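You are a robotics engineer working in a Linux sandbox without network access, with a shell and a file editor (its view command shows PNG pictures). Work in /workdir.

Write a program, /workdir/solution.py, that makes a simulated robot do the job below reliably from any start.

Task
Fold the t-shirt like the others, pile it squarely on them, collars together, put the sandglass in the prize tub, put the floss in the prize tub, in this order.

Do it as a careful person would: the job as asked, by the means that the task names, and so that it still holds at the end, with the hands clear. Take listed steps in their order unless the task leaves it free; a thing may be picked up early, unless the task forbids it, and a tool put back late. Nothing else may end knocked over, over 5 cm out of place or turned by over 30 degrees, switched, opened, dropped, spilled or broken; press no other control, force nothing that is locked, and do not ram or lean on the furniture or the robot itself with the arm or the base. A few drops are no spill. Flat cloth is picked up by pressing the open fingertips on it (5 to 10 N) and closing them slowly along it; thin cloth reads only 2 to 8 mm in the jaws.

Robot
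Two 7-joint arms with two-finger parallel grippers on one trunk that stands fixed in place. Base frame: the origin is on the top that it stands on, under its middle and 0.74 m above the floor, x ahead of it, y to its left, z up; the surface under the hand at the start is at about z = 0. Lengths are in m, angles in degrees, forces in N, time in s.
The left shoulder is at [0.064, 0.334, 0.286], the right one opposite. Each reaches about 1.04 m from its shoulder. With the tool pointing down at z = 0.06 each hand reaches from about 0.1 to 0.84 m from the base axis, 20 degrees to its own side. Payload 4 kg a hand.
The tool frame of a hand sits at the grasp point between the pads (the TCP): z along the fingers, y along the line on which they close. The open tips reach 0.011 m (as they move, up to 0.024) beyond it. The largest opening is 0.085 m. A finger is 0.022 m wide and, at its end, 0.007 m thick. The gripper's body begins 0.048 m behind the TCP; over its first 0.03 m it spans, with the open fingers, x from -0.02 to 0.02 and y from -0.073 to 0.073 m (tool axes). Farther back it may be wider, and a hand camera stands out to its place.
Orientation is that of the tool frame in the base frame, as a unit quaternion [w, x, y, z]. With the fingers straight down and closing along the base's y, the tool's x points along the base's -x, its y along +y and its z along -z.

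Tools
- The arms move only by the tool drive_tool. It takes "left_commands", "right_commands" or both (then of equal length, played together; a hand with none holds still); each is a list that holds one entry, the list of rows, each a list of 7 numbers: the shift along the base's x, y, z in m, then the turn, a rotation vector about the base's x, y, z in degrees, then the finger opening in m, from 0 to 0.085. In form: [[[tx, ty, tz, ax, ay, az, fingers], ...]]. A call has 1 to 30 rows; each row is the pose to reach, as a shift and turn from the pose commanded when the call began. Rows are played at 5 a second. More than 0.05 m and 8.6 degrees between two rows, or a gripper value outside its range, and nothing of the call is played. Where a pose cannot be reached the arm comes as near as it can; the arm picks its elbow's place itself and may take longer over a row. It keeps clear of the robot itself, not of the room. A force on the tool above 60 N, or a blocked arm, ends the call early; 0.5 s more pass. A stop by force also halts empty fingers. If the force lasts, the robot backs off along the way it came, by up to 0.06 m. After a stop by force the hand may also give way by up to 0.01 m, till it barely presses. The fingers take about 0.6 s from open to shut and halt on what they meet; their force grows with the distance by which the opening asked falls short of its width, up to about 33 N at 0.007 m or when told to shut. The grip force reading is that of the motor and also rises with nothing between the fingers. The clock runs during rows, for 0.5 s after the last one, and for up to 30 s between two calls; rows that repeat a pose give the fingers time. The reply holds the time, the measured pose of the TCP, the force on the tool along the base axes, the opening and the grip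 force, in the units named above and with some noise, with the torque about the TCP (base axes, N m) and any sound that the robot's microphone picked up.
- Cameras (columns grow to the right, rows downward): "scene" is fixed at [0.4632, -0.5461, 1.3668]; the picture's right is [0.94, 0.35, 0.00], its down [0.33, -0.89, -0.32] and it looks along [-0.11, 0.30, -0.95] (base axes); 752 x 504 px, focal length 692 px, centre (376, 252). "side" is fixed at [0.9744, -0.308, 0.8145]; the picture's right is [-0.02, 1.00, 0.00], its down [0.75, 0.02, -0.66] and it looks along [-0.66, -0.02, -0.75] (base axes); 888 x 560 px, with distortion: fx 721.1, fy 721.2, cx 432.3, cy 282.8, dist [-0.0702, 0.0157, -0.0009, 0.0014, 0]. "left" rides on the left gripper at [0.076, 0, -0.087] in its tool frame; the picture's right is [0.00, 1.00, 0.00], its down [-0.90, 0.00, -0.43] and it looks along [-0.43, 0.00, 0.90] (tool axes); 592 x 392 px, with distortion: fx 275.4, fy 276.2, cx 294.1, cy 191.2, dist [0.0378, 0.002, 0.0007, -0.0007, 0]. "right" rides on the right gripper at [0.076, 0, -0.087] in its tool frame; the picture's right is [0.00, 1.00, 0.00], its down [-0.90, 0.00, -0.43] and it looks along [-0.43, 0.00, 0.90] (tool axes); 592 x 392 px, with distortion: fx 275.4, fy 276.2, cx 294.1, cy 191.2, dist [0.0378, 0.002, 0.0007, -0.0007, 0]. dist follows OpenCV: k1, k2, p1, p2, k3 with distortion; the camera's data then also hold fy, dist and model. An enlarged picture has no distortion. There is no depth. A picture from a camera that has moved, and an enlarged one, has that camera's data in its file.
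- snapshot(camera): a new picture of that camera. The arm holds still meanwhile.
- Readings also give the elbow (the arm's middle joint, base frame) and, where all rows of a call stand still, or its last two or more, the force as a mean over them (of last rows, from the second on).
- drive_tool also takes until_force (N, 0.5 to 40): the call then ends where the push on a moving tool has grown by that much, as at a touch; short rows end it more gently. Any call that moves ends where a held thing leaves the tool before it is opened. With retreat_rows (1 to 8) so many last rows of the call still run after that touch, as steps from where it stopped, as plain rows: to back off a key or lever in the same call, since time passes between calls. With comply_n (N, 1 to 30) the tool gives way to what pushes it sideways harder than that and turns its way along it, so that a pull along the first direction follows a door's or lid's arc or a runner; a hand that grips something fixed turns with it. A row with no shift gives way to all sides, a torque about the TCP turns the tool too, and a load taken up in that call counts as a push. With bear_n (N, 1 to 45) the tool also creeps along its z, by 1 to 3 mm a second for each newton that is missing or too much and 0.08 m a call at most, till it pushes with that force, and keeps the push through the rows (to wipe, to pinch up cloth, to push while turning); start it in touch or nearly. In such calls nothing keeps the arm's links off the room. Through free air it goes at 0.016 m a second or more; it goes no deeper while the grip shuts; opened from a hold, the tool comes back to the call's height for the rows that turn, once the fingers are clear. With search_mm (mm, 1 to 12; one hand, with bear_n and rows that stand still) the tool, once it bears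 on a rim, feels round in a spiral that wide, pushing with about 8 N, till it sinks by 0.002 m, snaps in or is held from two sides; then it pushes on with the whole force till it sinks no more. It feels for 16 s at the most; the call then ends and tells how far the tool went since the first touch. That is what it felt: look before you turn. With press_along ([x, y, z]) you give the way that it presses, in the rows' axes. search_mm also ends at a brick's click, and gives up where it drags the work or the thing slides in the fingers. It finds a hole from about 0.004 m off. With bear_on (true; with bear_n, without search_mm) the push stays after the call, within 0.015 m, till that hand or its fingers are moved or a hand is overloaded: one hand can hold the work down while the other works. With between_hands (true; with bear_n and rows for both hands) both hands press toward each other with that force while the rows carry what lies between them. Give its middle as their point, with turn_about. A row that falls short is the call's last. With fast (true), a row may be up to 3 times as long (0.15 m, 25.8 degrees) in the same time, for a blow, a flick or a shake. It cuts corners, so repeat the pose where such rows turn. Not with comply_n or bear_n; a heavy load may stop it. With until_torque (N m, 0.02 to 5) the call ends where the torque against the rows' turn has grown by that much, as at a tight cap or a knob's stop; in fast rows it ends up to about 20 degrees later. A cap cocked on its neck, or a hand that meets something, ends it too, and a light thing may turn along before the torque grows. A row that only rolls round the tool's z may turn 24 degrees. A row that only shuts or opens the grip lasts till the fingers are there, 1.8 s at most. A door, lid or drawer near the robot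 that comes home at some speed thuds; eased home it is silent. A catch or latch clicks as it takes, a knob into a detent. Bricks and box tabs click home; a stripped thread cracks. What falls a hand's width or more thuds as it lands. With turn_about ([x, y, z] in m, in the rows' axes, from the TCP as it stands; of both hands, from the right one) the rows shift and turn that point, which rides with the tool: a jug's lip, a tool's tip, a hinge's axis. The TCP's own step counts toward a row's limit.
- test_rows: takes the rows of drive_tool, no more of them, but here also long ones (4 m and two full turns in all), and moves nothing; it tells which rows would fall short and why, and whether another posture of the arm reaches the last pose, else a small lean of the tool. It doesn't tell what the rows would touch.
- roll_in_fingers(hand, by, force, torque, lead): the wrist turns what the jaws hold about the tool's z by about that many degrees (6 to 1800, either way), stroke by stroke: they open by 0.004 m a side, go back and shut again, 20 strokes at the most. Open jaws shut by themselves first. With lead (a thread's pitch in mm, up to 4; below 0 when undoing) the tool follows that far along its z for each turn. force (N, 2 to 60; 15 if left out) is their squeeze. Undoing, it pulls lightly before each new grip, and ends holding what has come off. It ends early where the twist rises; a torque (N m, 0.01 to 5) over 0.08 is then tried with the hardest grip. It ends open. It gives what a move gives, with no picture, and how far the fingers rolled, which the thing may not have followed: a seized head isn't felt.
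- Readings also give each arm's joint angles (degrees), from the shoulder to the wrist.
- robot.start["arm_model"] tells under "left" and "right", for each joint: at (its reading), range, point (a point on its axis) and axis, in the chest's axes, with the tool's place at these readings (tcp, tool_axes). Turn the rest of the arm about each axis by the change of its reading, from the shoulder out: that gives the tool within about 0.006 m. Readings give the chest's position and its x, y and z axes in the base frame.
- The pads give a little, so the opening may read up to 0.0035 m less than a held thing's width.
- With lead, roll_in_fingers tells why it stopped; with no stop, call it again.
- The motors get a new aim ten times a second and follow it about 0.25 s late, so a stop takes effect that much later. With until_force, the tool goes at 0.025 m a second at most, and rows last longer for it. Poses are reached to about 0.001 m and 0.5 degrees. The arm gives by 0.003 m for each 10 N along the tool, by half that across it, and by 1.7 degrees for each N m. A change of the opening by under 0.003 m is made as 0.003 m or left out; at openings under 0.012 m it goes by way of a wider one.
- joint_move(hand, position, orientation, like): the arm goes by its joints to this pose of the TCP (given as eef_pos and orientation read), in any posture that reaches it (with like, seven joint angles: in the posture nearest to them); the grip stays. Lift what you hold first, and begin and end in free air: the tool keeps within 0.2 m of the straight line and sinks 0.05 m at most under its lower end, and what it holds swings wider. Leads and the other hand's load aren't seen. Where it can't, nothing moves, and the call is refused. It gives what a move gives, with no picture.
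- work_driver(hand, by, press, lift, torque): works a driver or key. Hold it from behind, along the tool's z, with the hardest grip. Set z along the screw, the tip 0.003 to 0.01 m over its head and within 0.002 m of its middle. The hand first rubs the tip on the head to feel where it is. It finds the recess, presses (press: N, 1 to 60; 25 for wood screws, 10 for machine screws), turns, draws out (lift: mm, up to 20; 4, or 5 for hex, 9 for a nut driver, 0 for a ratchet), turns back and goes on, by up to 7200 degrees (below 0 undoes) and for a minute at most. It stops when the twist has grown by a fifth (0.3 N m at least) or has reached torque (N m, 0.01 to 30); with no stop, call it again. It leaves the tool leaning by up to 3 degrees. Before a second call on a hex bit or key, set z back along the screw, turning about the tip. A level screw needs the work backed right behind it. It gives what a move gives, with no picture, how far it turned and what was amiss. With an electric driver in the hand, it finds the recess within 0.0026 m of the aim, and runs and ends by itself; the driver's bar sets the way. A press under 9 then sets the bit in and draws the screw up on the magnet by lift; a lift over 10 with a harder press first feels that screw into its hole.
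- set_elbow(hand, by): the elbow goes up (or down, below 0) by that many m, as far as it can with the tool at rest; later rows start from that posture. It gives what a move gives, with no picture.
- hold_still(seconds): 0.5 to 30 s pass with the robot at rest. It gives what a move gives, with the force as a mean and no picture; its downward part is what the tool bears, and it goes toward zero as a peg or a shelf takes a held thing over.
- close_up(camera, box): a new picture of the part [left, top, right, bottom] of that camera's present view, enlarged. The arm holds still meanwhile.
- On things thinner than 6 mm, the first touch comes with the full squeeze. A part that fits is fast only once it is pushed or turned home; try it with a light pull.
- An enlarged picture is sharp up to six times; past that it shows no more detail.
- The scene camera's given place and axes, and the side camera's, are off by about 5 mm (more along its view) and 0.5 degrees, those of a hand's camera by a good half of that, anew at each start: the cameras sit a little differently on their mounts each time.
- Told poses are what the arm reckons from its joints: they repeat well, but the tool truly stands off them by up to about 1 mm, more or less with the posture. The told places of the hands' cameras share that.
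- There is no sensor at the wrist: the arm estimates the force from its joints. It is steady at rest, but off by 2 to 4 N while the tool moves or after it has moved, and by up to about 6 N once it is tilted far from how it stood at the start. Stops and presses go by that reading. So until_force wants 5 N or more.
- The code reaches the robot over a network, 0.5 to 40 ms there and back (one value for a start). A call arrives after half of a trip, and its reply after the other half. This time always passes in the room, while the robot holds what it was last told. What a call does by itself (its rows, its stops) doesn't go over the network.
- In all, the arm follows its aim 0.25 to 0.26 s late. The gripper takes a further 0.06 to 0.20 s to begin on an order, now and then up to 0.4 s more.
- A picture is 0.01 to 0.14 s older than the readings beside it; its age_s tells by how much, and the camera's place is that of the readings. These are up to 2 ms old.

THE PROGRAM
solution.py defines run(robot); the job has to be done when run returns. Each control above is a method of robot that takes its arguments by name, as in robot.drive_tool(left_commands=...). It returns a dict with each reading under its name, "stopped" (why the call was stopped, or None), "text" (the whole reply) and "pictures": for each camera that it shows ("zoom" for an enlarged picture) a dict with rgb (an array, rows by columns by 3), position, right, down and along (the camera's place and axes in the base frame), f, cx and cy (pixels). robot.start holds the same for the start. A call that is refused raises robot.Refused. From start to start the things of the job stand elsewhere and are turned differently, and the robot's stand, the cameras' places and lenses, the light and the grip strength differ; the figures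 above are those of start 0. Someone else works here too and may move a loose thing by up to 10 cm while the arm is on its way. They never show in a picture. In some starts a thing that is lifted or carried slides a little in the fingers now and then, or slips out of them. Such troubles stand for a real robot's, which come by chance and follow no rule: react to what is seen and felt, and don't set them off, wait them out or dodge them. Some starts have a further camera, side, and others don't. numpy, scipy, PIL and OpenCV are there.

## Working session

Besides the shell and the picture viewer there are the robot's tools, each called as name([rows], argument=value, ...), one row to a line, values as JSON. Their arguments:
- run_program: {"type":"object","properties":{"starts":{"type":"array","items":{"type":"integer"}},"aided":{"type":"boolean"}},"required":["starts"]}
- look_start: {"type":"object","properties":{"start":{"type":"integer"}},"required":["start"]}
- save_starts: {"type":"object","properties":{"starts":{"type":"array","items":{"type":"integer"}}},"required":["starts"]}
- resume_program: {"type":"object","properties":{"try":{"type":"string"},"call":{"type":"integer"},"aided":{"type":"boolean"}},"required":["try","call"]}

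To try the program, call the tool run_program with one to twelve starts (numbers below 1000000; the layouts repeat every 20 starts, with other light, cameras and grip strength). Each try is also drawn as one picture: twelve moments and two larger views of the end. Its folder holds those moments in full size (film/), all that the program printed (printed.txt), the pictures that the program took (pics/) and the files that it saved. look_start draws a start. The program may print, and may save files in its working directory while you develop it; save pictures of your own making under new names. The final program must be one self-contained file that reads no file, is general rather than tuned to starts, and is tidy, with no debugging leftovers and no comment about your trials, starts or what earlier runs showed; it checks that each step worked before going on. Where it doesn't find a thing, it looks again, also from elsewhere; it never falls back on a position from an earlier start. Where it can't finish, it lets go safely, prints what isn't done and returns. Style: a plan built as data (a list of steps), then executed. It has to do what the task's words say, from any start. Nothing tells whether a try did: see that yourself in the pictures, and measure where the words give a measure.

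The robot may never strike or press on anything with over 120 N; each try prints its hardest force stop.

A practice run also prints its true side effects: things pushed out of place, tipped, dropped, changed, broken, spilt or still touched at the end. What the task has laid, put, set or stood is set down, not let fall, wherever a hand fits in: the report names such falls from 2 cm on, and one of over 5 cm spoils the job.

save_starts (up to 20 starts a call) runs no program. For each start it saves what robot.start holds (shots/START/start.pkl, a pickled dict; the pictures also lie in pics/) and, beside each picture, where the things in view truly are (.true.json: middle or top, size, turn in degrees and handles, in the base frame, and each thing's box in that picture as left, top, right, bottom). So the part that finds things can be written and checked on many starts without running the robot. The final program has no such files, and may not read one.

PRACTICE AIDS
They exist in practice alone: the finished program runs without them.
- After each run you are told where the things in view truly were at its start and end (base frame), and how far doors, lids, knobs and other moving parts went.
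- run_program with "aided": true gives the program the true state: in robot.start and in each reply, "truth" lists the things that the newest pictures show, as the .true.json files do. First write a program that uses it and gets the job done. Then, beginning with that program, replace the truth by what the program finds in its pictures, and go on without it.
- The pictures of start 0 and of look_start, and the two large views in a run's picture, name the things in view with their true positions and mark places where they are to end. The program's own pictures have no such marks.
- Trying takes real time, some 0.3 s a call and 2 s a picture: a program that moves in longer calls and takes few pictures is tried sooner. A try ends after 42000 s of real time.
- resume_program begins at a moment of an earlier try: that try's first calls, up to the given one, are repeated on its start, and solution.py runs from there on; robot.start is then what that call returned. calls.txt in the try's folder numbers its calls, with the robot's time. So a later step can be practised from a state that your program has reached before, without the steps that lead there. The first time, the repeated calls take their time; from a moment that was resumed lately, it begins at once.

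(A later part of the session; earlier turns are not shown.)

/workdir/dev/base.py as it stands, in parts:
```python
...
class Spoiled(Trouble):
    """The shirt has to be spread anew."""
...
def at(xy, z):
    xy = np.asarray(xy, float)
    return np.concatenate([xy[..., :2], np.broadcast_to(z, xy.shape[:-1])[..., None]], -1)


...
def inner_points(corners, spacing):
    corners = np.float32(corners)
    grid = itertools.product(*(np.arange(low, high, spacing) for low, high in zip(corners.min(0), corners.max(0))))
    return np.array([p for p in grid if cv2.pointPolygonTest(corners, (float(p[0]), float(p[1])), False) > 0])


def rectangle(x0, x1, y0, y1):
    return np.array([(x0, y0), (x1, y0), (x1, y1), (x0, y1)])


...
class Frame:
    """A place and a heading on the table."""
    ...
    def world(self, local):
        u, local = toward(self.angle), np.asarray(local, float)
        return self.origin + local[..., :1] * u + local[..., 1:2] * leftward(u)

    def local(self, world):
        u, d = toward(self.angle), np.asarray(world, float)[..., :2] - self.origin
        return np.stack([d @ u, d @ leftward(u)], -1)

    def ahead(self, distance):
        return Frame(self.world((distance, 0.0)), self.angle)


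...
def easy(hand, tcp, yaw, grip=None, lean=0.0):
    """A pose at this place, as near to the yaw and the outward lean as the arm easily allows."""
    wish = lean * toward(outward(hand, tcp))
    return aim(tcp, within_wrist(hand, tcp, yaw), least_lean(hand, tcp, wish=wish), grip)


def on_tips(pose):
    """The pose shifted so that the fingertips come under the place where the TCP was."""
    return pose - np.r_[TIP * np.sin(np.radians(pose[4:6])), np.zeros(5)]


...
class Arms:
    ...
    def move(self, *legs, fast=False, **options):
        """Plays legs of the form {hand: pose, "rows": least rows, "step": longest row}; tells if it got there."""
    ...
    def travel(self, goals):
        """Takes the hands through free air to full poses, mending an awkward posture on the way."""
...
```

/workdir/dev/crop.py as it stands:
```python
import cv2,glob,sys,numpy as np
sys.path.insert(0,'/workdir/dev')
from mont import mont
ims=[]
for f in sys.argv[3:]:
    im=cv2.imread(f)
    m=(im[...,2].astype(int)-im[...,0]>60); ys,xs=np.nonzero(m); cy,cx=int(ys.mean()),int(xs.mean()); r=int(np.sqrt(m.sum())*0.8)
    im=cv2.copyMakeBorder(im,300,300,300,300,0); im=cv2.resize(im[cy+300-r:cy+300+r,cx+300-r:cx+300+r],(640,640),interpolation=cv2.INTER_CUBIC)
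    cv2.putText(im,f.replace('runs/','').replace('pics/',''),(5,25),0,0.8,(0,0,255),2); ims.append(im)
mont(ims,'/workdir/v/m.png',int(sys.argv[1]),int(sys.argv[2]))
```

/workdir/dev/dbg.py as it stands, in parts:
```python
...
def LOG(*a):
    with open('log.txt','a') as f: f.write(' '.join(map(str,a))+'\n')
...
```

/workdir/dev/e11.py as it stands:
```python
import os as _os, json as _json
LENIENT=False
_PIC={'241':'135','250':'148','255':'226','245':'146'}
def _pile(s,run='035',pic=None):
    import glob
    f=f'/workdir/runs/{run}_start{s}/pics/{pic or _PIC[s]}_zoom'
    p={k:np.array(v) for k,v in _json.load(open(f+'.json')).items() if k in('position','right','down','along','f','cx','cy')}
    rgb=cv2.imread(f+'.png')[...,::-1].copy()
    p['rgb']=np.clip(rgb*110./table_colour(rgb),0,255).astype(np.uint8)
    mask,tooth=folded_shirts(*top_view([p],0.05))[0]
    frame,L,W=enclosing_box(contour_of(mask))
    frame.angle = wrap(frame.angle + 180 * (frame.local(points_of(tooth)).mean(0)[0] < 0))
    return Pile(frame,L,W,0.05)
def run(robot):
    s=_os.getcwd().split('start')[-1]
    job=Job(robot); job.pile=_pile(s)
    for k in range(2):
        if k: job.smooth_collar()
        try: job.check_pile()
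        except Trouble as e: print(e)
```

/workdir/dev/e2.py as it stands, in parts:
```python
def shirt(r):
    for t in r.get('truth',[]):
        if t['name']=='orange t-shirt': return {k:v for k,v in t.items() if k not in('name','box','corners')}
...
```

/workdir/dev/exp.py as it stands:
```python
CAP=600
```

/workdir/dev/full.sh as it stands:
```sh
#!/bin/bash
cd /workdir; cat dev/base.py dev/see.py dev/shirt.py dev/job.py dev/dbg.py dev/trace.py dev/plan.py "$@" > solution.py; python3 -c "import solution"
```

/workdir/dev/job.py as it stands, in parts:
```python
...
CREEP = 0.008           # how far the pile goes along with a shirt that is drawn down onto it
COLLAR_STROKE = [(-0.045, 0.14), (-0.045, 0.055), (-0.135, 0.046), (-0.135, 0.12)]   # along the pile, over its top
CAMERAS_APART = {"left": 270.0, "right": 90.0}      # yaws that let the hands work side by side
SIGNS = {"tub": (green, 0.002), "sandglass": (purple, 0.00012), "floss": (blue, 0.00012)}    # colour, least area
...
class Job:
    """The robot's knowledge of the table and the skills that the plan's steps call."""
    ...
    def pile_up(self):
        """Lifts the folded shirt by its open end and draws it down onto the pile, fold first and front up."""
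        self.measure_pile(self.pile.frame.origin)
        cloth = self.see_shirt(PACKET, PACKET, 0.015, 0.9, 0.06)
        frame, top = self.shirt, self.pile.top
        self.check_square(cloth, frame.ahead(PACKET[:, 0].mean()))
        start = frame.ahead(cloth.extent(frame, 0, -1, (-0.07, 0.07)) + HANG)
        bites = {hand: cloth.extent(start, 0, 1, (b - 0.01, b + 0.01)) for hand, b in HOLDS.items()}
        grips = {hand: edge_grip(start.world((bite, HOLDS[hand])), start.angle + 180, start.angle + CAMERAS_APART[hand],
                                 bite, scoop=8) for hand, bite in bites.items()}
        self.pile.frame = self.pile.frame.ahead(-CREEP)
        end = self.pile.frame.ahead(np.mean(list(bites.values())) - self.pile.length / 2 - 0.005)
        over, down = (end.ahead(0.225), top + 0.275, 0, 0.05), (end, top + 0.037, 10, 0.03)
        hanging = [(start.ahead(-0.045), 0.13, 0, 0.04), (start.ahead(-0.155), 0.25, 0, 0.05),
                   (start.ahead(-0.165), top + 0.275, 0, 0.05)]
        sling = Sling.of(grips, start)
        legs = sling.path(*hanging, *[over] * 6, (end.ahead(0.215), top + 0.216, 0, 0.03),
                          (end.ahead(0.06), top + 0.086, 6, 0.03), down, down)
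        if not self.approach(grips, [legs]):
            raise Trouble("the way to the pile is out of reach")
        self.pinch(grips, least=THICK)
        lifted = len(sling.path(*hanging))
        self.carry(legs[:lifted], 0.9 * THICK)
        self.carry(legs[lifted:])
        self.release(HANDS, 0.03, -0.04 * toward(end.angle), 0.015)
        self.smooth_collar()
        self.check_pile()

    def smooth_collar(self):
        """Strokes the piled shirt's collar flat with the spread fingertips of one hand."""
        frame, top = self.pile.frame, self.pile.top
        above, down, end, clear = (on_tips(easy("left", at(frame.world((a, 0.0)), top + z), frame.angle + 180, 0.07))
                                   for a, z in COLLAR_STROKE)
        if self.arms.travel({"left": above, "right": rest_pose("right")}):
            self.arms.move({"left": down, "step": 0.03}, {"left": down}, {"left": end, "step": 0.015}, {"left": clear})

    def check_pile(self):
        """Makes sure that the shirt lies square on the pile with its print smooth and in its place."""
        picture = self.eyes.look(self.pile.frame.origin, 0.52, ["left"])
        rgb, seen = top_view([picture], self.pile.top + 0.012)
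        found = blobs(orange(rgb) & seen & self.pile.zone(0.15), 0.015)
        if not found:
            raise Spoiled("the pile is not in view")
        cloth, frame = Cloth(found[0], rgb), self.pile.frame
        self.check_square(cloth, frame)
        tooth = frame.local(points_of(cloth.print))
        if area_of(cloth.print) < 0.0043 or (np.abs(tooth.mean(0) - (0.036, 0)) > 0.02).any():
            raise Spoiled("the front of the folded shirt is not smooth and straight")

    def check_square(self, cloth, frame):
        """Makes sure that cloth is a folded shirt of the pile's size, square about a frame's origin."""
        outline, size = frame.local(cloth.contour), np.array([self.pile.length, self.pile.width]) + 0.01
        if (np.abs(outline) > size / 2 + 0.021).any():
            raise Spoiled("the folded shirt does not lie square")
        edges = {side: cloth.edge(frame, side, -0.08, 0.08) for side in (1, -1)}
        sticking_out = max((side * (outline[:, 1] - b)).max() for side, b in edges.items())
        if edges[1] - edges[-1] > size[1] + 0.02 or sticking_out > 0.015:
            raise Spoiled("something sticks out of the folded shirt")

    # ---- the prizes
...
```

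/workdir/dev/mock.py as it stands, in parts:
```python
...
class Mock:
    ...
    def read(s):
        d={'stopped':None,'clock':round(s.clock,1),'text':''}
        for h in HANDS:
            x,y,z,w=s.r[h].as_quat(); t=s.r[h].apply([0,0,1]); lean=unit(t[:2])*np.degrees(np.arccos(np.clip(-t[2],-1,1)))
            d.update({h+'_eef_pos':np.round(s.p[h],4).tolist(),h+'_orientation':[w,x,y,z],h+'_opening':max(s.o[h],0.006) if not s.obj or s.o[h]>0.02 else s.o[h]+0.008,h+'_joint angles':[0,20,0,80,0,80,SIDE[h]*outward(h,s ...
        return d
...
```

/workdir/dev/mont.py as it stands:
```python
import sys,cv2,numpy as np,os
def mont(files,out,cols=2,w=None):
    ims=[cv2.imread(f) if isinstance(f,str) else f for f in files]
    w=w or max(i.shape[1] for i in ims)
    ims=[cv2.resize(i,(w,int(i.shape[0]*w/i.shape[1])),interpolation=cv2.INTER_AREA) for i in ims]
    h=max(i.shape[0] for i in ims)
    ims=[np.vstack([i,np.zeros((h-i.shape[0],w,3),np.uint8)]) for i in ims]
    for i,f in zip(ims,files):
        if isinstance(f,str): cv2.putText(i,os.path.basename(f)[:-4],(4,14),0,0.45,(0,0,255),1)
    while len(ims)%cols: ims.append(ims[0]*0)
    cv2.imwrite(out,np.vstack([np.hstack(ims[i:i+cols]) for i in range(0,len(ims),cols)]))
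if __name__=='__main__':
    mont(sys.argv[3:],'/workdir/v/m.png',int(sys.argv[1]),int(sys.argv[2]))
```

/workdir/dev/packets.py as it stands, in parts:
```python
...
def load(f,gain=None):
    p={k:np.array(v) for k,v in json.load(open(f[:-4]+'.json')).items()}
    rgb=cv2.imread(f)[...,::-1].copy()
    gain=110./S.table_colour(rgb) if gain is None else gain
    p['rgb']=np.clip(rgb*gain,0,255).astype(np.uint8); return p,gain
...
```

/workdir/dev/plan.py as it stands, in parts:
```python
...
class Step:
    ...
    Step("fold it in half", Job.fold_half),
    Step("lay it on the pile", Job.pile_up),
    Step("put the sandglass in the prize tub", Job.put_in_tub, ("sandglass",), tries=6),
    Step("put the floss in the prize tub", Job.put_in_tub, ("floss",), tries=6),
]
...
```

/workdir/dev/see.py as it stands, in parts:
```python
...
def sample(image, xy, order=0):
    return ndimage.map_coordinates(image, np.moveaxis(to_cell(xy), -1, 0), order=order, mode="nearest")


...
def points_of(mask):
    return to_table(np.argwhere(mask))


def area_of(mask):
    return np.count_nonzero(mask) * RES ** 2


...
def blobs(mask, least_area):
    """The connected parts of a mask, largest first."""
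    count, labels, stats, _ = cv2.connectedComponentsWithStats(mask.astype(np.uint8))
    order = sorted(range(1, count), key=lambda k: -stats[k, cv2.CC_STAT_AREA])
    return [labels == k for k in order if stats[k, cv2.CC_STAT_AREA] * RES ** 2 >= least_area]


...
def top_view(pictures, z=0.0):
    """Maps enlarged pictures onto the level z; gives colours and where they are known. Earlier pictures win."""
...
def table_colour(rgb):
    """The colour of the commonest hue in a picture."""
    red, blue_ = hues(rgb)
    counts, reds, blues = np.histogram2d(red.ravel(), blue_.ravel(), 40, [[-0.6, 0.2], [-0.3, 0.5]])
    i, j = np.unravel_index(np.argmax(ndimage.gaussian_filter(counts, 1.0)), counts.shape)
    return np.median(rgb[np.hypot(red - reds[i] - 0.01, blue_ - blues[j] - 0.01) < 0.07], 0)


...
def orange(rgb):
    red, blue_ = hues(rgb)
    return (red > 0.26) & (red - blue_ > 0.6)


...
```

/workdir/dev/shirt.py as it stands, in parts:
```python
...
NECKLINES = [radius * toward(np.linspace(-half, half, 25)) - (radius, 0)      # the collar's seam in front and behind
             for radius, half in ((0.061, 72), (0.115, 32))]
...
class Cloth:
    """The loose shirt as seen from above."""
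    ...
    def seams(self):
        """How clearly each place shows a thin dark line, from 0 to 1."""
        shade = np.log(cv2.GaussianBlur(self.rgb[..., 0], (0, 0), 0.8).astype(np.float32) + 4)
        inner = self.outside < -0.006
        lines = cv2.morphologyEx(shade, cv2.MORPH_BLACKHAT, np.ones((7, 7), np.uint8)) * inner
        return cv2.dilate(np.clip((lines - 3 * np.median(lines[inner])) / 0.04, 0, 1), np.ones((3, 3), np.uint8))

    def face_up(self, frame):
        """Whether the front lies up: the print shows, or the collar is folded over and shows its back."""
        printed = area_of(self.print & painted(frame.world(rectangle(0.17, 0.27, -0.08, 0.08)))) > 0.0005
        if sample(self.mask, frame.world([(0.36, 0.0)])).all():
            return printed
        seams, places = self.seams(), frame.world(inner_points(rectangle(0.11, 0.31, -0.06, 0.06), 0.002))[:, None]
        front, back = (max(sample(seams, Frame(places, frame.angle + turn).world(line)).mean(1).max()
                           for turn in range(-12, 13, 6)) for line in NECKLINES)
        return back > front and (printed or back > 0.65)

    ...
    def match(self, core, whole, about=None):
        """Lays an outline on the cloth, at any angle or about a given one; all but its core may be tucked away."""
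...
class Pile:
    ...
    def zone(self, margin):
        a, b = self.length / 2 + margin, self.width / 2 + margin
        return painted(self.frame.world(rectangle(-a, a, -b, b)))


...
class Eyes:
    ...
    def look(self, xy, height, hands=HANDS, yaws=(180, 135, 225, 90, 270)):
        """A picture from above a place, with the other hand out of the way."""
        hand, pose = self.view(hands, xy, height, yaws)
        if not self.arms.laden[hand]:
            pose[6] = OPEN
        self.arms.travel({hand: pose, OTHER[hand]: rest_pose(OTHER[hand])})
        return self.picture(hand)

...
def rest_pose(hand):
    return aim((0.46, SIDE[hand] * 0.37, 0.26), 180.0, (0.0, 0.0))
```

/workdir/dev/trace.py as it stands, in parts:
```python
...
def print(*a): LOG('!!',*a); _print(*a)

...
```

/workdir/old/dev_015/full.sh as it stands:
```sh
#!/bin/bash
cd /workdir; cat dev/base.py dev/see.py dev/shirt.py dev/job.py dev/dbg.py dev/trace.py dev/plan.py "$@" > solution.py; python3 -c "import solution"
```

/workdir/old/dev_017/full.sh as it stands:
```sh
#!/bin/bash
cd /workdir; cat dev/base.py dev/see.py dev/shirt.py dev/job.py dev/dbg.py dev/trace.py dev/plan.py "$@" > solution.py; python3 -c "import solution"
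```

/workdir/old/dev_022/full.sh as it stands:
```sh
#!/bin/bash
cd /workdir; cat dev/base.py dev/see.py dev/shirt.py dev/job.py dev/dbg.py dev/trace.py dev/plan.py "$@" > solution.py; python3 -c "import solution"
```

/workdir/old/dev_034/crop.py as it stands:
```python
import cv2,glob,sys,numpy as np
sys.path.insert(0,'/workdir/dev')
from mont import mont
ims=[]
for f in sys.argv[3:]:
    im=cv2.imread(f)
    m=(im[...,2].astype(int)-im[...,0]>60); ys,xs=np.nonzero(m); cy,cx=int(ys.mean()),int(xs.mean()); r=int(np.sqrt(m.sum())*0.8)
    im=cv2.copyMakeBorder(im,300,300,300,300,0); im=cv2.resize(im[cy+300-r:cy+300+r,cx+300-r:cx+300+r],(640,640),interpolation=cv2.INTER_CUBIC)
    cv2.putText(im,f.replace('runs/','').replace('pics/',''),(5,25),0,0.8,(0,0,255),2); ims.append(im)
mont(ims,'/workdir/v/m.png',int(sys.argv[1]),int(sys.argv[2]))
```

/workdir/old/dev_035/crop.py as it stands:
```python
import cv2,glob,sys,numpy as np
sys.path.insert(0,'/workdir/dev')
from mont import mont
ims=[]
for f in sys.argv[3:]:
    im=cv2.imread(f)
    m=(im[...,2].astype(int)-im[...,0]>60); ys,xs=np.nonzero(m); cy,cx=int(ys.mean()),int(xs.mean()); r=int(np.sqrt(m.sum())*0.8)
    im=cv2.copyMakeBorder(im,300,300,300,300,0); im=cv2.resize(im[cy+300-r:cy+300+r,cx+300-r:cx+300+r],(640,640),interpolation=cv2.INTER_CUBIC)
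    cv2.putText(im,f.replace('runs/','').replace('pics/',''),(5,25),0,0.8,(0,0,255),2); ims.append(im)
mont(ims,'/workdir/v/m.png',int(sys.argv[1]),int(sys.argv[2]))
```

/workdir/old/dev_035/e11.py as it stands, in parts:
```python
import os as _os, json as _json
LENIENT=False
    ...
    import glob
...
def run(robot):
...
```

```bash
cd /workdir && cat > dev/e13.py <<'E'
import os as _os, json as _json
exec(open('/workdir/dev/e11.py').read().split('def run')[0])
_cs=Job.check_square
def _c2(self,cloth,F):
    P=inner_points(rectangle(-0.07,0.03,-0.04,0.04),0.002); sm=cloth.seams()
    sc=np.max([sample(sm,Frame(F.world(P)[:,None],F.angle+tn).world(NECKLINES[0])).mean(1) for tn in range(-12,13,6)],0)
    LOG('  neckline',np.round(P[np.argmax(sc)],3)); return _cs(self,cloth,F)
Job.check_square=_c2
def run(robot):
    global COLLAR_STROKE
    s=_os.getcwd().split('start')[-1]
    job=Job(robot); job.pile=_pile(s,'040','121') if s=='276' else _pile(s)
    job.pile.frame=job.pile.frame.ahead(-CREEP)
    for d in (0.005,0.01,0.014,0.018):
        COLLAR_STROKE=[(-0.045,0.14),(-0.045,0.055-d),(-0.135,0.046-d),(-0.135,0.12)]
        job.smooth_collar()
        try: job.check_pile()
        except Trouble as e: print(d,e)
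E
dev/full.sh dev/e13.py
```

```text
(no output)
```

resume_program(try="040_start276", call=119)

```text
start 276: the program ran to its end; ended at 238 s after 24 calls; force stops 0; side effects: none; picture: runs/041_start276/film.png
truly, at the start (base frame, m): orange t-shirt middle [0.423, -0.011, 0.032], its own corners (two of the hem, then the upper outer ends) [[0.344, -0.015, 0.001], [0.416, -0.007, 0.001], [0.472, -0.109, 0.001], [0.368, 0.066, 0.001]], the middle of its top edge [0.507, -0.033, 0.005], 20% lying open; sandglass middle [0.585, -0.325, 0.041], turned -98.0 degrees; prize tub top [0.405, -0.319, 0.006], turned 55.0 degrees; floss middle [0.575, -0.386, 0.027], turned -98.0 degrees; prize tub middle [0.405, -0.319, 0.019], turned 55.0 degrees; white gift tray middle [0.58, -0.358, 0.006], turned -98.0 degrees
truly, at the end (base frame, m): orange t-shirt middle [0.412, 0.387, 0.067], its own corners (two of the hem, then the upper outer ends) [[0.331, 0.361, 0.062], [0.342, 0.419, 0.062], [0.41, 0.444, 0.062], [0.427, 0.357, 0.06]], the middle of its top edge [0.296, 0.406, 0.048], 26% lying open; sandglass middle [0.585, -0.325, 0.041], turned -98.0 degrees; prize tub top [0.405, -0.319, 0.006], turned 55.0 degrees; floss middle [0.575, -0.386, 0.027], turned -98.0 degrees; prize tub middle [0.405, -0.319, 0.019], turned 55.0 degrees; white gift tray middle [0.58, -0.358, 0.006], turned -98.0 degrees; folded orange t-shirt middle [0.412, 0.383, 0.041], turned 87.0 degrees; folded orange t-shirt middle [0.414, 0.383, 0.02], turned 85.0 degrees; white pile board middle [0.422, 0.379, 0.005], turned 85.0 degrees
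0.018 the front of the folded shirt is not smooth and straight
```

resume_program(try="035_start245", call=138)

```text
start 245: the program ran to its end; ended at 262 s after 25 calls; force stops 0; side effects: none; picture: runs/042_start245/film.png
truly, at the start (base frame, m): orange t-shirt middle [0.37, -0.033, 0.035], its own corners (two of the hem, then the upper outer ends) [[0.363, -0.077, 0.001], [0.343, -0.027, 0.002], [0.361, 0.083, 0.001], [0.428, -0.073, 0.001]], the middle of its top edge [0.371, -0.003, 0.056], 18% lying open; sandglass middle [0.515, -0.373, 0.041], turned 57.0 degrees; prize tub top [0.368, -0.311, 0.006], turned 89.0 degrees; floss middle [0.548, -0.321, 0.027], turned 57.0 degrees; white gift tray middle [0.533, -0.345, 0.006], turned 57.0 degrees; prize tub middle [0.368, -0.311, 0.019], turned 89.0 degrees
truly, at the end (base frame, m): orange t-shirt middle [0.493, 0.418, 0.065], its own corners (two of the hem, then the upper outer ends) [[0.401, 0.399, 0.063], [0.385, 0.437, 0.062], [0.504, 0.405, 0.056], [0.48, 0.45, 0.072]], the middle of its top edge [0.388, 0.417, 0.06], 26% lying open; sandglass middle [0.515, -0.373, 0.041], turned 57.0 degrees; prize tub top [0.368, -0.311, 0.006], turned 89.0 degrees; floss middle [0.548, -0.321, 0.027], turned 57.0 degrees; white gift tray middle [0.533, -0.345, 0.006], turned 57.0 degrees; prize tub middle [0.368, -0.311, 0.019], turned 89.0 degrees; folded orange t-shirt middle [0.47, 0.421, 0.041], turned 89.0 degrees; folded orange t-shirt middle [0.472, 0.419, 0.02], turned 87.0 degrees; white pile board middle [0.481, 0.416, 0.005], turned 87.0 degrees
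0.005 the front of the folded shirt is not smooth and straight
0.01 the front of the folded shirt is not smooth and straight
0.014 the front of the folded shirt is not smooth and straight
0.018 the front of the folded shirt is not smooth and straight
```

```bash
cd /workdir && cp old/clean_040.py solution.py; grep -hE 'neat|neckline' runs/04[12]_*/log.txt; python3 dev/crop.py 4 450 $(for d in runs/04[12]_*; do ls $d/pics/*zoom.png | tail -4; done)
```

```text
  neckline [-0.018 -0.006]
  neat a -0.106 0.121 b -0.090 0.104 edges -0.088 0.096 tooth 0.0056 0.054 0.000
  neckline [-0.018 -0.012]
  neat a -0.106 0.121 b -0.091 0.104 edges -0.088 0.096 tooth 0.0057 0.054 0.000
  neckline [-0.028 -0.01 ]
  neat a -0.106 0.121 b -0.090 0.104 edges -0.088 0.096 tooth 0.0059 0.052 0.000
  neckline [-0.068  0.028]
  neat a -0.135 0.107 b -0.090 0.103 edges -0.088 0.096 tooth 0.0047 -0.004 -0.007
  neckline [-0.018 -0.01 ]
  neat a -0.106 0.117 b -0.097 0.094 edges -0.091 0.089 tooth 0.0056 0.061 -0.010
  neckline [-0.02  -0.014]
  neat a -0.106 0.117 b -0.097 0.094 edges -0.091 0.089 tooth 0.0056 0.061 -0.010
  neckline [-0.02 -0.01]
  neat a -0.106 0.117 b -0.096 0.094 edges -0.091 0.090 tooth 0.0057 0.061 -0.010
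  neckline [-0.026 -0.016]
  neat a -0.105 0.116 b -0.096 0.094 edges -0.091 0.092 tooth 0.0057 0.056 -0.009
```

View /workdir/v/m.png

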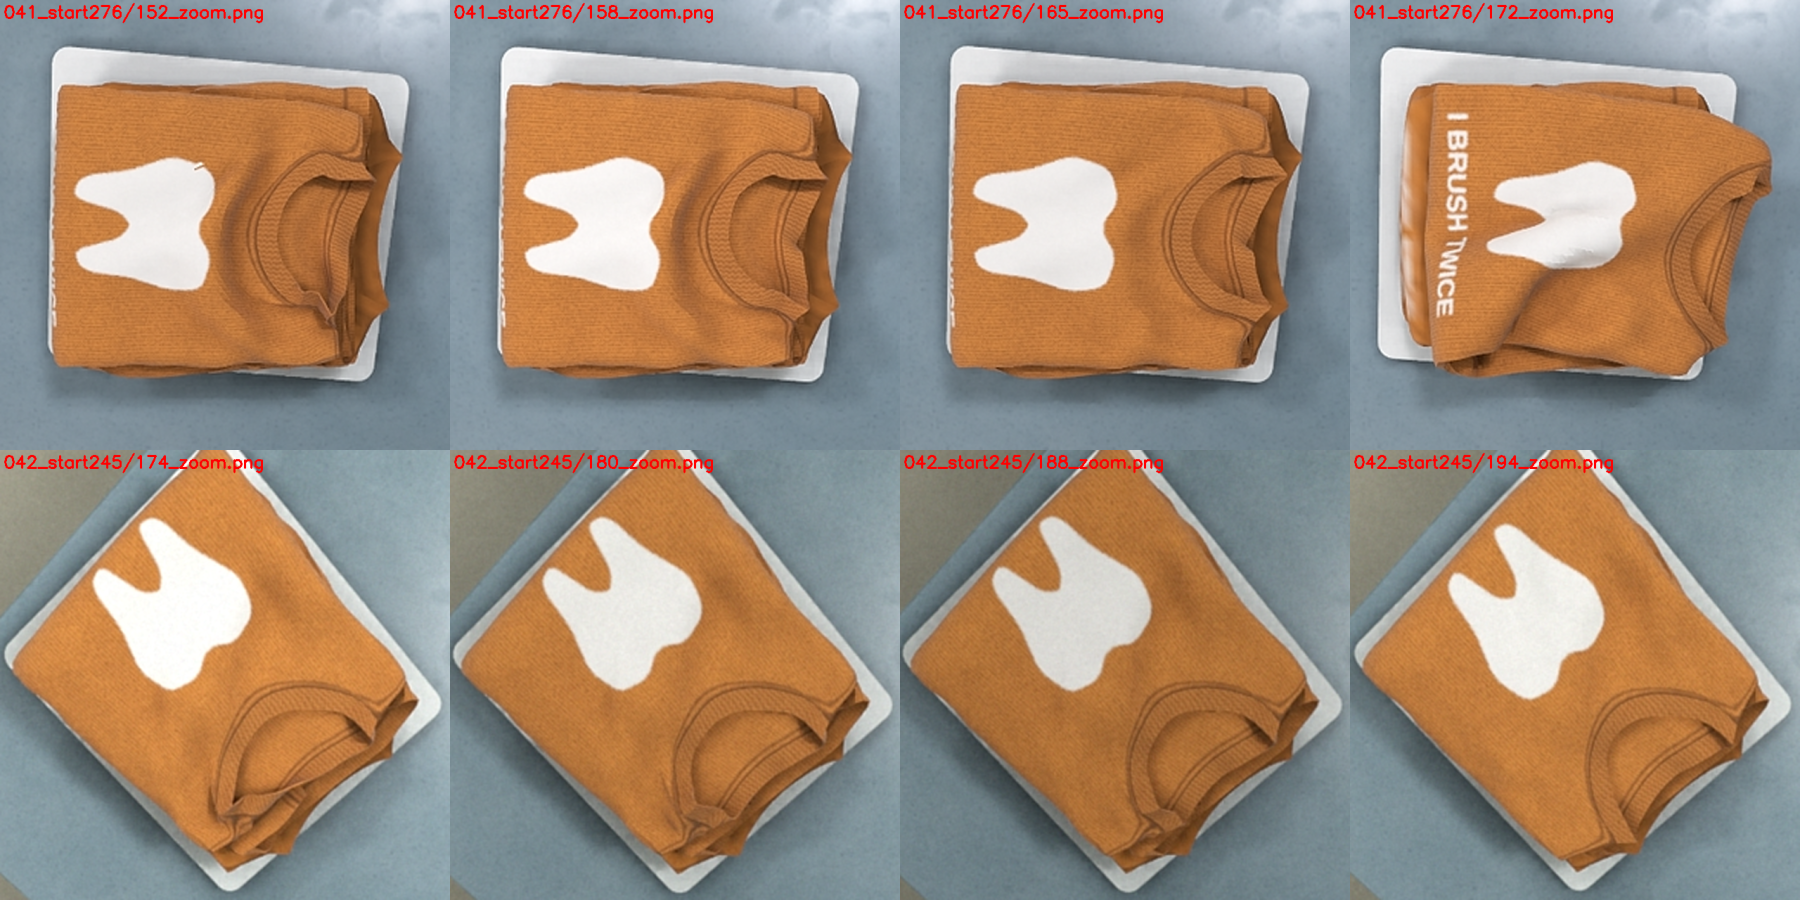

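```bash
cd /workdir && mkdir -p old/dev_040 && cp dev/*.py old/dev_040/ && python3 - <<'E'
def sub(f, pairs):
    s=open(f).read()
    for a,b in pairs:
        assert s.count(a)==1,(f,a)
        s=s.replace(a,b)
    open(f,'w').write(s)
sub('dev/shirt.py',[
("""    def face_up(self, frame):
""",'''    def neckline(self, frame, area, line):
        """How clearly a collar's seam shows at best within an area of a frame, and how far along the frame."""
        seams, places = self.seams(), inner_points(area, 0.002)
        scores = np.max([sample(seams, Frame(frame.world(places)[:, None], frame.angle + turn).world(line)).mean(1)
                         for turn in range(-12, 13, 6)], 0)
        return scores.max(), places[np.argmax(scores), 0]

    def face_up(self, frame):
'''),
("""        seams, places = self.seams(), frame.world(inner_points(rectangle(0.11, 0.31, -0.06, 0.06), 0.002))[:, None]
        front, back = (max(sample(seams, Frame(places, frame.angle + turn).world(line)).mean(1).max()
                           for turn in range(-12, 13, 6)) for line in NECKLINES)
""","""        front, back = (self.neckline(frame, rectangle(0.11, 0.31, -0.06, 0.06), line)[0] for line in NECKLINES)
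""")])
s=open('dev/job.py').read()
i=s.index("        self.smooth_collar()\n"); j=s.index("    def check_square")
s=s[:i]+'''
    def smooth_collar(self):
        """Strokes the piled shirt's collar with spread fingertips, lower each time, until it lies over the others."""
        frame = self.pile.frame
        for level in self.pile.top - np.array(STROKE_DEPTHS):
            places = (at(frame.world((a, 0.0)), level + z) for a, z in COLLAR_STROKE)
            above, down, end, clear = ({"left": on_tips(easy("left", p, frame.angle + 180, 0.07))} for p in places)
            if self.arms.travel(above | {"right": rest_pose("right")}):
                self.arms.move(down | {"step": 0.03}, down, end | {"step": 0.015}, clear)
            cloth = self.see_pile()
            if cloth.neckline(frame, rectangle(-0.07, 0.03, -0.04, 0.04), NECKLINES[0])[1] < -0.025:
                self.check_pile(cloth)
                return
        raise Spoiled("the collar does not come to lie over the others")

    def see_pile(self):
        picture = self.eyes.look(self.pile.frame.origin, 0.52, ["left"])
        rgb, seen = top_view([picture], self.pile.top + 0.012)
        found = blobs(orange(rgb) & seen & self.pile.zone(0.15), 0.015)
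        if not found:
            raise Spoiled("the pile is not in view")
        return Cloth(found[0], rgb)

    def check_pile(self, cloth):
        """Makes sure that the shirt lies square on the pile with its print smooth and in its place."""
        self.check_square(cloth, self.pile.frame)
        tooth = self.pile.frame.local(points_of(cloth.print))
        if area_of(cloth.print) < 0.0043 or (np.abs(tooth.mean(0) - (0.038, 0)) > 0.02).any():
            raise Spoiled("the front of the folded shirt is not smooth and straight")

'''+s[j:]
s=s.replace("CAMERAS_APART = {","STROKE_DEPTHS = (0.0, 0.008, 0.012, 0.014, 0.016, 0.018, 0.02)      # how much lower each stroke goes\nCAMERAS_APART = {",1)
open('dev/job.py','w').write(s)
sub('dev/plan.py',[("""    Step("lay it on the pile", Job.pile_up),
""","""    Step("lay it on the pile", Job.pile_up),
    Step("smooth its collar onto the others", Job.smooth_collar),
""")])
E
grep -n -i 'check_pile\|smooth\|pile' dev/mock.py
```

```text
71:    lay=Job.lay; fo=Job.fold_over; cnt=[0]; pit=Job.touch_down; pu=Job.check_pile; gr=Job.grasp
95:        if len(done)==3: m.stage='pile'
102:    Job.lay,Job.fold_over,Job.check_pile,Job.touch_down,Job.grasp=lay2,fo2,pu2,td,gr2
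105:    finally: Job.lay,Job.fold_over,Job.check_pile,Job.touch_down,Job.grasp=lay,fo,pu,pit,gr
```

```bash
cd /workdir && sed -n 94,102p dev/mock.py && sed -i 's/Job\.check_pile/Job.smooth_collar/g' dev/mock.py && dev/full.sh dev/exp.py && (timeout 500 python3 dev/mock.py 20 37 2>&1 | cut -c1-160 | tail); cat dev/base.py dev/see.py dev/shirt.py dev/job.py dev/plan.py > old/clean_044.py; awk 'length>120 {print FILENAME": "FNR": "length}' old/clean_044.py; python3 - <<'E'
import sys,glob,json,cv2,numpy as np,importlib.util
def mod(n,f):
    sp=importlib.util.spec_from_file_location(n,f); S=importlib.util.module_from_spec(sp); sys.modules[n]=S; sp.loader.exec_module(S); return S
A,B=mod('A','/workdir/old/clean_040.py'),mod('B','/workdir/old/clean_044.py')
for f in ['241/pics/063','241/pics/223','241/pics/369','250/pics/072','255/pics/309','255/pics/081']:
    f='/workdir/runs/035_start'+f+'_zoom'
    p={k:np.array(v) for k,v in json.load(open(f+'.json')).items()}; rgb=cv2.imread(f+'.png')[...,::-1].copy()
    p['rgb']=np.clip(rgb*110./A.table_colour(rgb),0,255).astype(np.uint8); out=[]
    for S in (A,B):
        r,s=S.top_view([p],.005); c=S.Cloth(S.blobs(S.orange(r)&s,.01)[0],r); out.append(bool(c.face_up(c.match(S.LAID_BY_SLEEVES,S.LAID_BY_SLEEVES).frame)))
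    print(f[-22:],out)
E
cat > dev/e14.py <<'E'
import os as _os, json as _json
exec(open('/workdir/dev/e11.py').read().split('def run')[0])
def run(robot):
    job=Job(robot); job.pile=_pile('276','040','121')
    job.pile.frame=job.pile.frame.ahead(-CREEP)
    try: job.smooth_collar()
    except Trouble as e: print(e)
E
dev/full.sh dev/e14.py
```

```text
        m.stage='fold'; fo(self,*a); done.append(1); m.c=m.F.world([folded(SHIRT,(-1,)),folded(SHIRT,(-1,1)),PACKET+(0.215,0)][len(done)-1])
        if len(done)==3: m.stage='pile'
    done=[]
    def pu2(self): m.c=m.tooth=None; pu(self); m.obj=True; m.stage='prize'
    def gr2(self,name,hand): m.name=name; return gr(self,name,hand)
    def td(self,hand,z,step):
        if self.arms.laden[hand]: m.T[m.name]['centre'][:2]=m.p[hand][:2]
        return pit(self,hand,z,step)
    Job.lay,Job.fold_over,Job.check_pile,Job.touch_down,Job.grasp=lay2,fo2,pu2,td,gr2
Not done: put the sandglass in the prize tub; put the floss in the prize tub
37 clock 206 cpu 21 lays 5 {'lay4': (0.051, 'left', [0.2, 0.08, 0.34], 6), 'fold': (0.052, 'right', [0.32, -0.16, 0.42], 7), 'lay1': (0.036, 'left', [0.36, 0.22
put the sandglass in the prize tub: the fingers missed the sandglass
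put the sandglass in the prize tub: the fingers missed the sandglass
put the sandglass in the prize tub: the fingers missed the sandglass
put the sandglass in the prize tub: the fingers missed the sandglass
put the sandglass in the prize tub: the fingers missed the sandglass
put the sandglass in the prize tub: the fingers missed the sandglass
Not done: put the sandglass in the prize tub; put the floss in the prize tub
37 clock 208 cpu 17 lays 5 {'lay4': (0.051, 'left', [0.2, 0.08, 0.34], 6), 'lay3': (0.03, 'left', [0.24, 0.22, 0.42], 30), 'fold': (0.053, 'right', [0.32, -0.16
start241/pics/063_zoom [True, True]
start241/pics/223_zoom [True, True]
start241/pics/369_zoom [True, True]
start250/pics/072_zoom [True, True]
start255/pics/309_zoom [False, False]
start255/pics/081_zoom [True, True]
```

resume_program(try="040_start276", call=119)

```text
start 276: the program ran to its end; ended at 237 s after 24 calls; force stops 0; side effects: none; picture: runs/043_start276/film.png
truly, at the start (base frame, m): orange t-shirt middle [0.423, -0.011, 0.032], its own corners (two of the hem, then the upper outer ends) [[0.344, -0.015, 0.001], [0.416, -0.007, 0.001], [0.472, -0.109, 0.001], [0.368, 0.066, 0.001]], the middle of its top edge [0.507, -0.033, 0.005], 20% lying open; sandglass middle [0.585, -0.325, 0.041], turned -98.0 degrees; prize tub top [0.405, -0.319, 0.006], turned 55.0 degrees; floss middle [0.575, -0.386, 0.027], turned -98.0 degrees; prize tub middle [0.405, -0.319, 0.019], turned 55.0 degrees; white gift tray middle [0.58, -0.358, 0.006], turned -98.0 degrees
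truly, at the end (base frame, m): orange t-shirt middle [0.434, 0.388, 0.065], its own corners (two of the hem, then the upper outer ends) [[0.332, 0.361, 0.062], [0.345, 0.419, 0.061], [0.42, 0.446, 0.062], [0.443, 0.354, 0.064]], the middle of its top edge [0.34, 0.393, 0.058], 26% lying open; sandglass middle [0.585, -0.325, 0.041], turned -98.0 degrees; prize tub top [0.405, -0.319, 0.006], turned 55.0 degrees; floss middle [0.575, -0.386, 0.027], turned -98.0 degrees; prize tub middle [0.405, -0.319, 0.019], turned 55.0 degrees; white gift tray middle [0.58, -0.358, 0.006], turned -98.0 degrees; folded orange t-shirt middle [0.412, 0.383, 0.041], turned 87.0 degrees; folded orange t-shirt middle [0.414, 0.383, 0.02], turned 85.0 degrees; white pile board middle [0.422, 0.379, 0.005], turned 85.0 degrees
```

```bash
cd /workdir && cp old/clean_044.py solution.py; grep -hE 'neat|pic' runs/043_*/log.txt; python3 dev/crop.py 4 400 $(ls runs/043_*/pics/*zoom.png | tail -4)
```

```text
  pic 1 left [0.418 0.376 0.521]
  pic 2 left [0.418 0.377 0.52 ]
  pic 3 left [0.419 0.376 0.52 ]
  pic 4 left [0.417 0.378 0.52 ]
  neat a -0.106 0.121 b -0.090 0.104 edges -0.088 0.096 tooth 0.0058 0.052 0.000
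```

View /workdir/v/m.png

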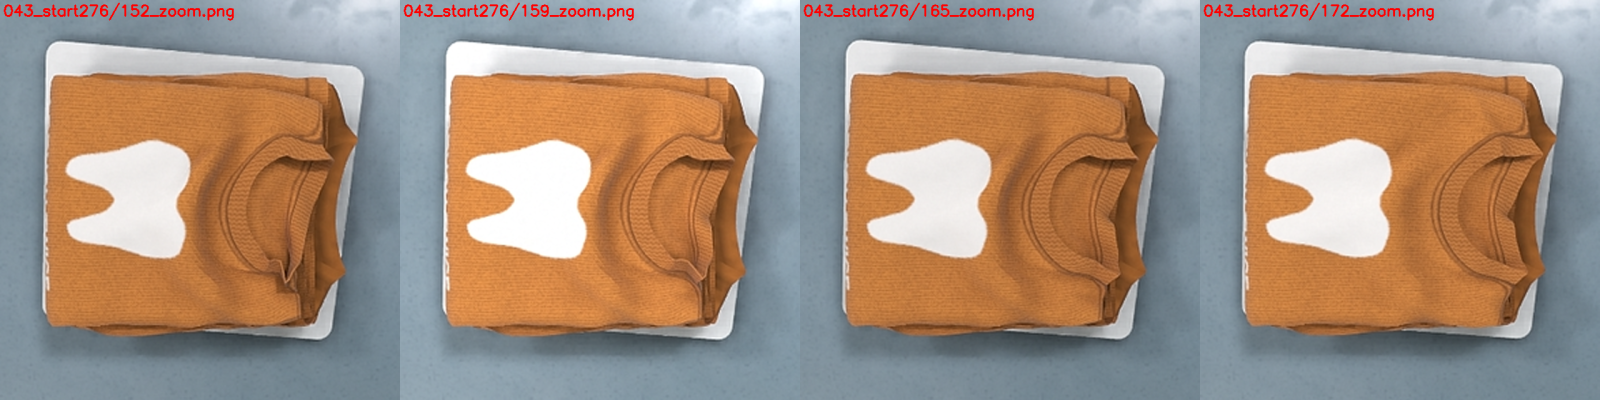

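```bash
cd /workdir; ls; ls runs | tail -5; cat dev/base.py dev/see.py dev/shirt.py dev/job.py dev/plan.py | diff - solution.py && echo same; diff solution.py old/clean_044.py && echo same44; wc solution.py
```

```text
dev
faces.pkl
old
pics
runs
shots
solution.py
start0
states
v
040_start278
040_start279
041_start276
042_start245
043_start276
same
same44
 1440  8413 70680 solution.py
```

```bash
cd /workdir; cat dev/plan.py; diff old/clean_040.py solution.py
```

```text
# ---------------------------------------------------------------- the plan

@dataclass
class Step:
    what: str
    skill: object
    arguments: tuple = ()
    tries: int = 4


PLAN = [
    Step("spread the t-shirt face down", Job.spread, tries=8),
    Step("fold in its right side", Job.fold_side, (-1, ())),
    Step("fold in its left side", Job.fold_side, (1, (-1,))),
    Step("tuck in what sticks out", Job.tuck_in),
    Step("fold it in half", Job.fold_half),
    Step("lay it on the pile", Job.pile_up),
    Step("smooth its collar onto the others", Job.smooth_collar),
    Step("put the sandglass in the prize tub", Job.put_in_tub, ("sandglass",), tries=6),
    Step("put the floss in the prize tub", Job.put_in_tub, ("floss",), tries=6),
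]


def run(robot):
    """Works through the plan; a step that fails is tried again, and a spoiled shirt starts the plan anew."""
    job, index, failures = Job(robot), 0, [0] * len(PLAN)
    while index < len(PLAN):
        step = PLAN[index]
        try:
            step.skill(job, *step.arguments)
            index += 1
        except (Trouble, robot.Refused) as trouble:
            print(f"{step.what}: {trouble}")
            failures[index] += 1
            job.stand_clear()
            if failures[index] >= step.tries:
                print("Not done:", "; ".join(rest.what for rest in PLAN[index:]))
                return
            if isinstance(trouble, Spoiled):
                index = 0
    job.stand_clear()
566a567,573
>     def neckline(self, frame, area, line):
>         """How clearly a collar's seam shows at best within an area of a frame, and how far along the frame."""
>         seams, places = self.seams(), inner_points(area, 0.002)
>         scores = np.max([sample(seams, Frame(frame.world(places)[:, None], frame.angle + turn).world(line)).mean(1)
>                          for turn in range(-12, 13, 6)], 0)
>         return scores.max(), places[np.argmax(scores), 0]
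> 
572,574c579
<         seams, places = self.seams(), frame.world(inner_points(rectangle(0.11, 0.31, -0.06, 0.06), 0.002))[:, None]
<         front, back = (max(sample(seams, Frame(places, frame.angle + turn).world(line)).mean(1).max()
<                            for turn in range(-12, 13, 6)) for line in NECKLINES)
---
>         front, back = (self.neckline(frame, rectangle(0.11, 0.31, -0.06, 0.06), line)[0] for line in NECKLINES)
731a737
> STROKE_DEPTHS = (0.0, 0.008, 0.012, 0.014, 0.016, 0.018, 0.02)      # how much lower each stroke goes
1227,1228d1232
<         self.smooth_collar()
<         self.check_pile()
1231,1236c1235,1246
<         """Strokes the piled shirt's collar flat with the spread fingertips of one hand."""
<         frame, top = self.pile.frame, self.pile.top
<         above, down, end, clear = (on_tips(easy("left", at(frame.world((a, 0.0)), top + z), frame.angle + 180, 0.07))
<                                    for a, z in COLLAR_STROKE)
<         if self.arms.travel({"left": above, "right": rest_pose("right")}):
<             self.arms.move({"left": down, "step": 0.03}, {"left": down}, {"left": end, "step": 0.015}, {"left": clear})
---
>         """Strokes the piled shirt's collar with spread fingertips, lower each time, until it lies over the others."""
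>         frame = self.pile.frame
>         for level in self.pile.top - np.array(STROKE_DEPTHS):
>             places = (at(frame.world((a, 0.0)), level + z) for a, z in COLLAR_STROKE)
>             above, down, end, clear = ({"left": on_tips(easy("left", p, frame.angle + 180, 0.07))} for p in places)
>             if self.arms.travel(above | {"right": rest_pose("right")}):
>                 self.arms.move(down | {"step": 0.03}, down, end | {"step": 0.015}, clear)
>             cloth = self.see_pile()
>             if cloth.neckline(frame, rectangle(-0.07, 0.03, -0.04, 0.04), NECKLINES[0])[1] < -0.025:
>                 self.check_pile(cloth)
>                 return
>         raise Spoiled("the collar does not come to lie over the others")
1238,1239c1248
<     def check_pile(self):
<         """Makes sure that the shirt lies square on the pile with its print smooth and in its place."""
---
>     def see_pile(self):
1245,1248c1254,1260
<         cloth, frame = Cloth(found[0], rgb), self.pile.frame
<         self.check_square(cloth, frame)
<         tooth = frame.local(points_of(cloth.print))
<         if area_of(cloth.print) < 0.0043 or (np.abs(tooth.mean(0) - (0.036, 0)) > 0.02).any():
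---
>         return Cloth(found[0], rgb)
> 
>     def check_pile(self, cloth):
>         """Makes sure that the shirt lies square on the pile with its print smooth and in its place."""
>         self.check_square(cloth, self.pile.frame)
>         tooth = self.pile.frame.local(points_of(cloth.print))
>         if area_of(cloth.print) < 0.0043 or (np.abs(tooth.mean(0) - (0.038, 0)) > 0.02).any():
1404a1417
>     Step("smooth its collar onto the others", Job.smooth_collar),
```

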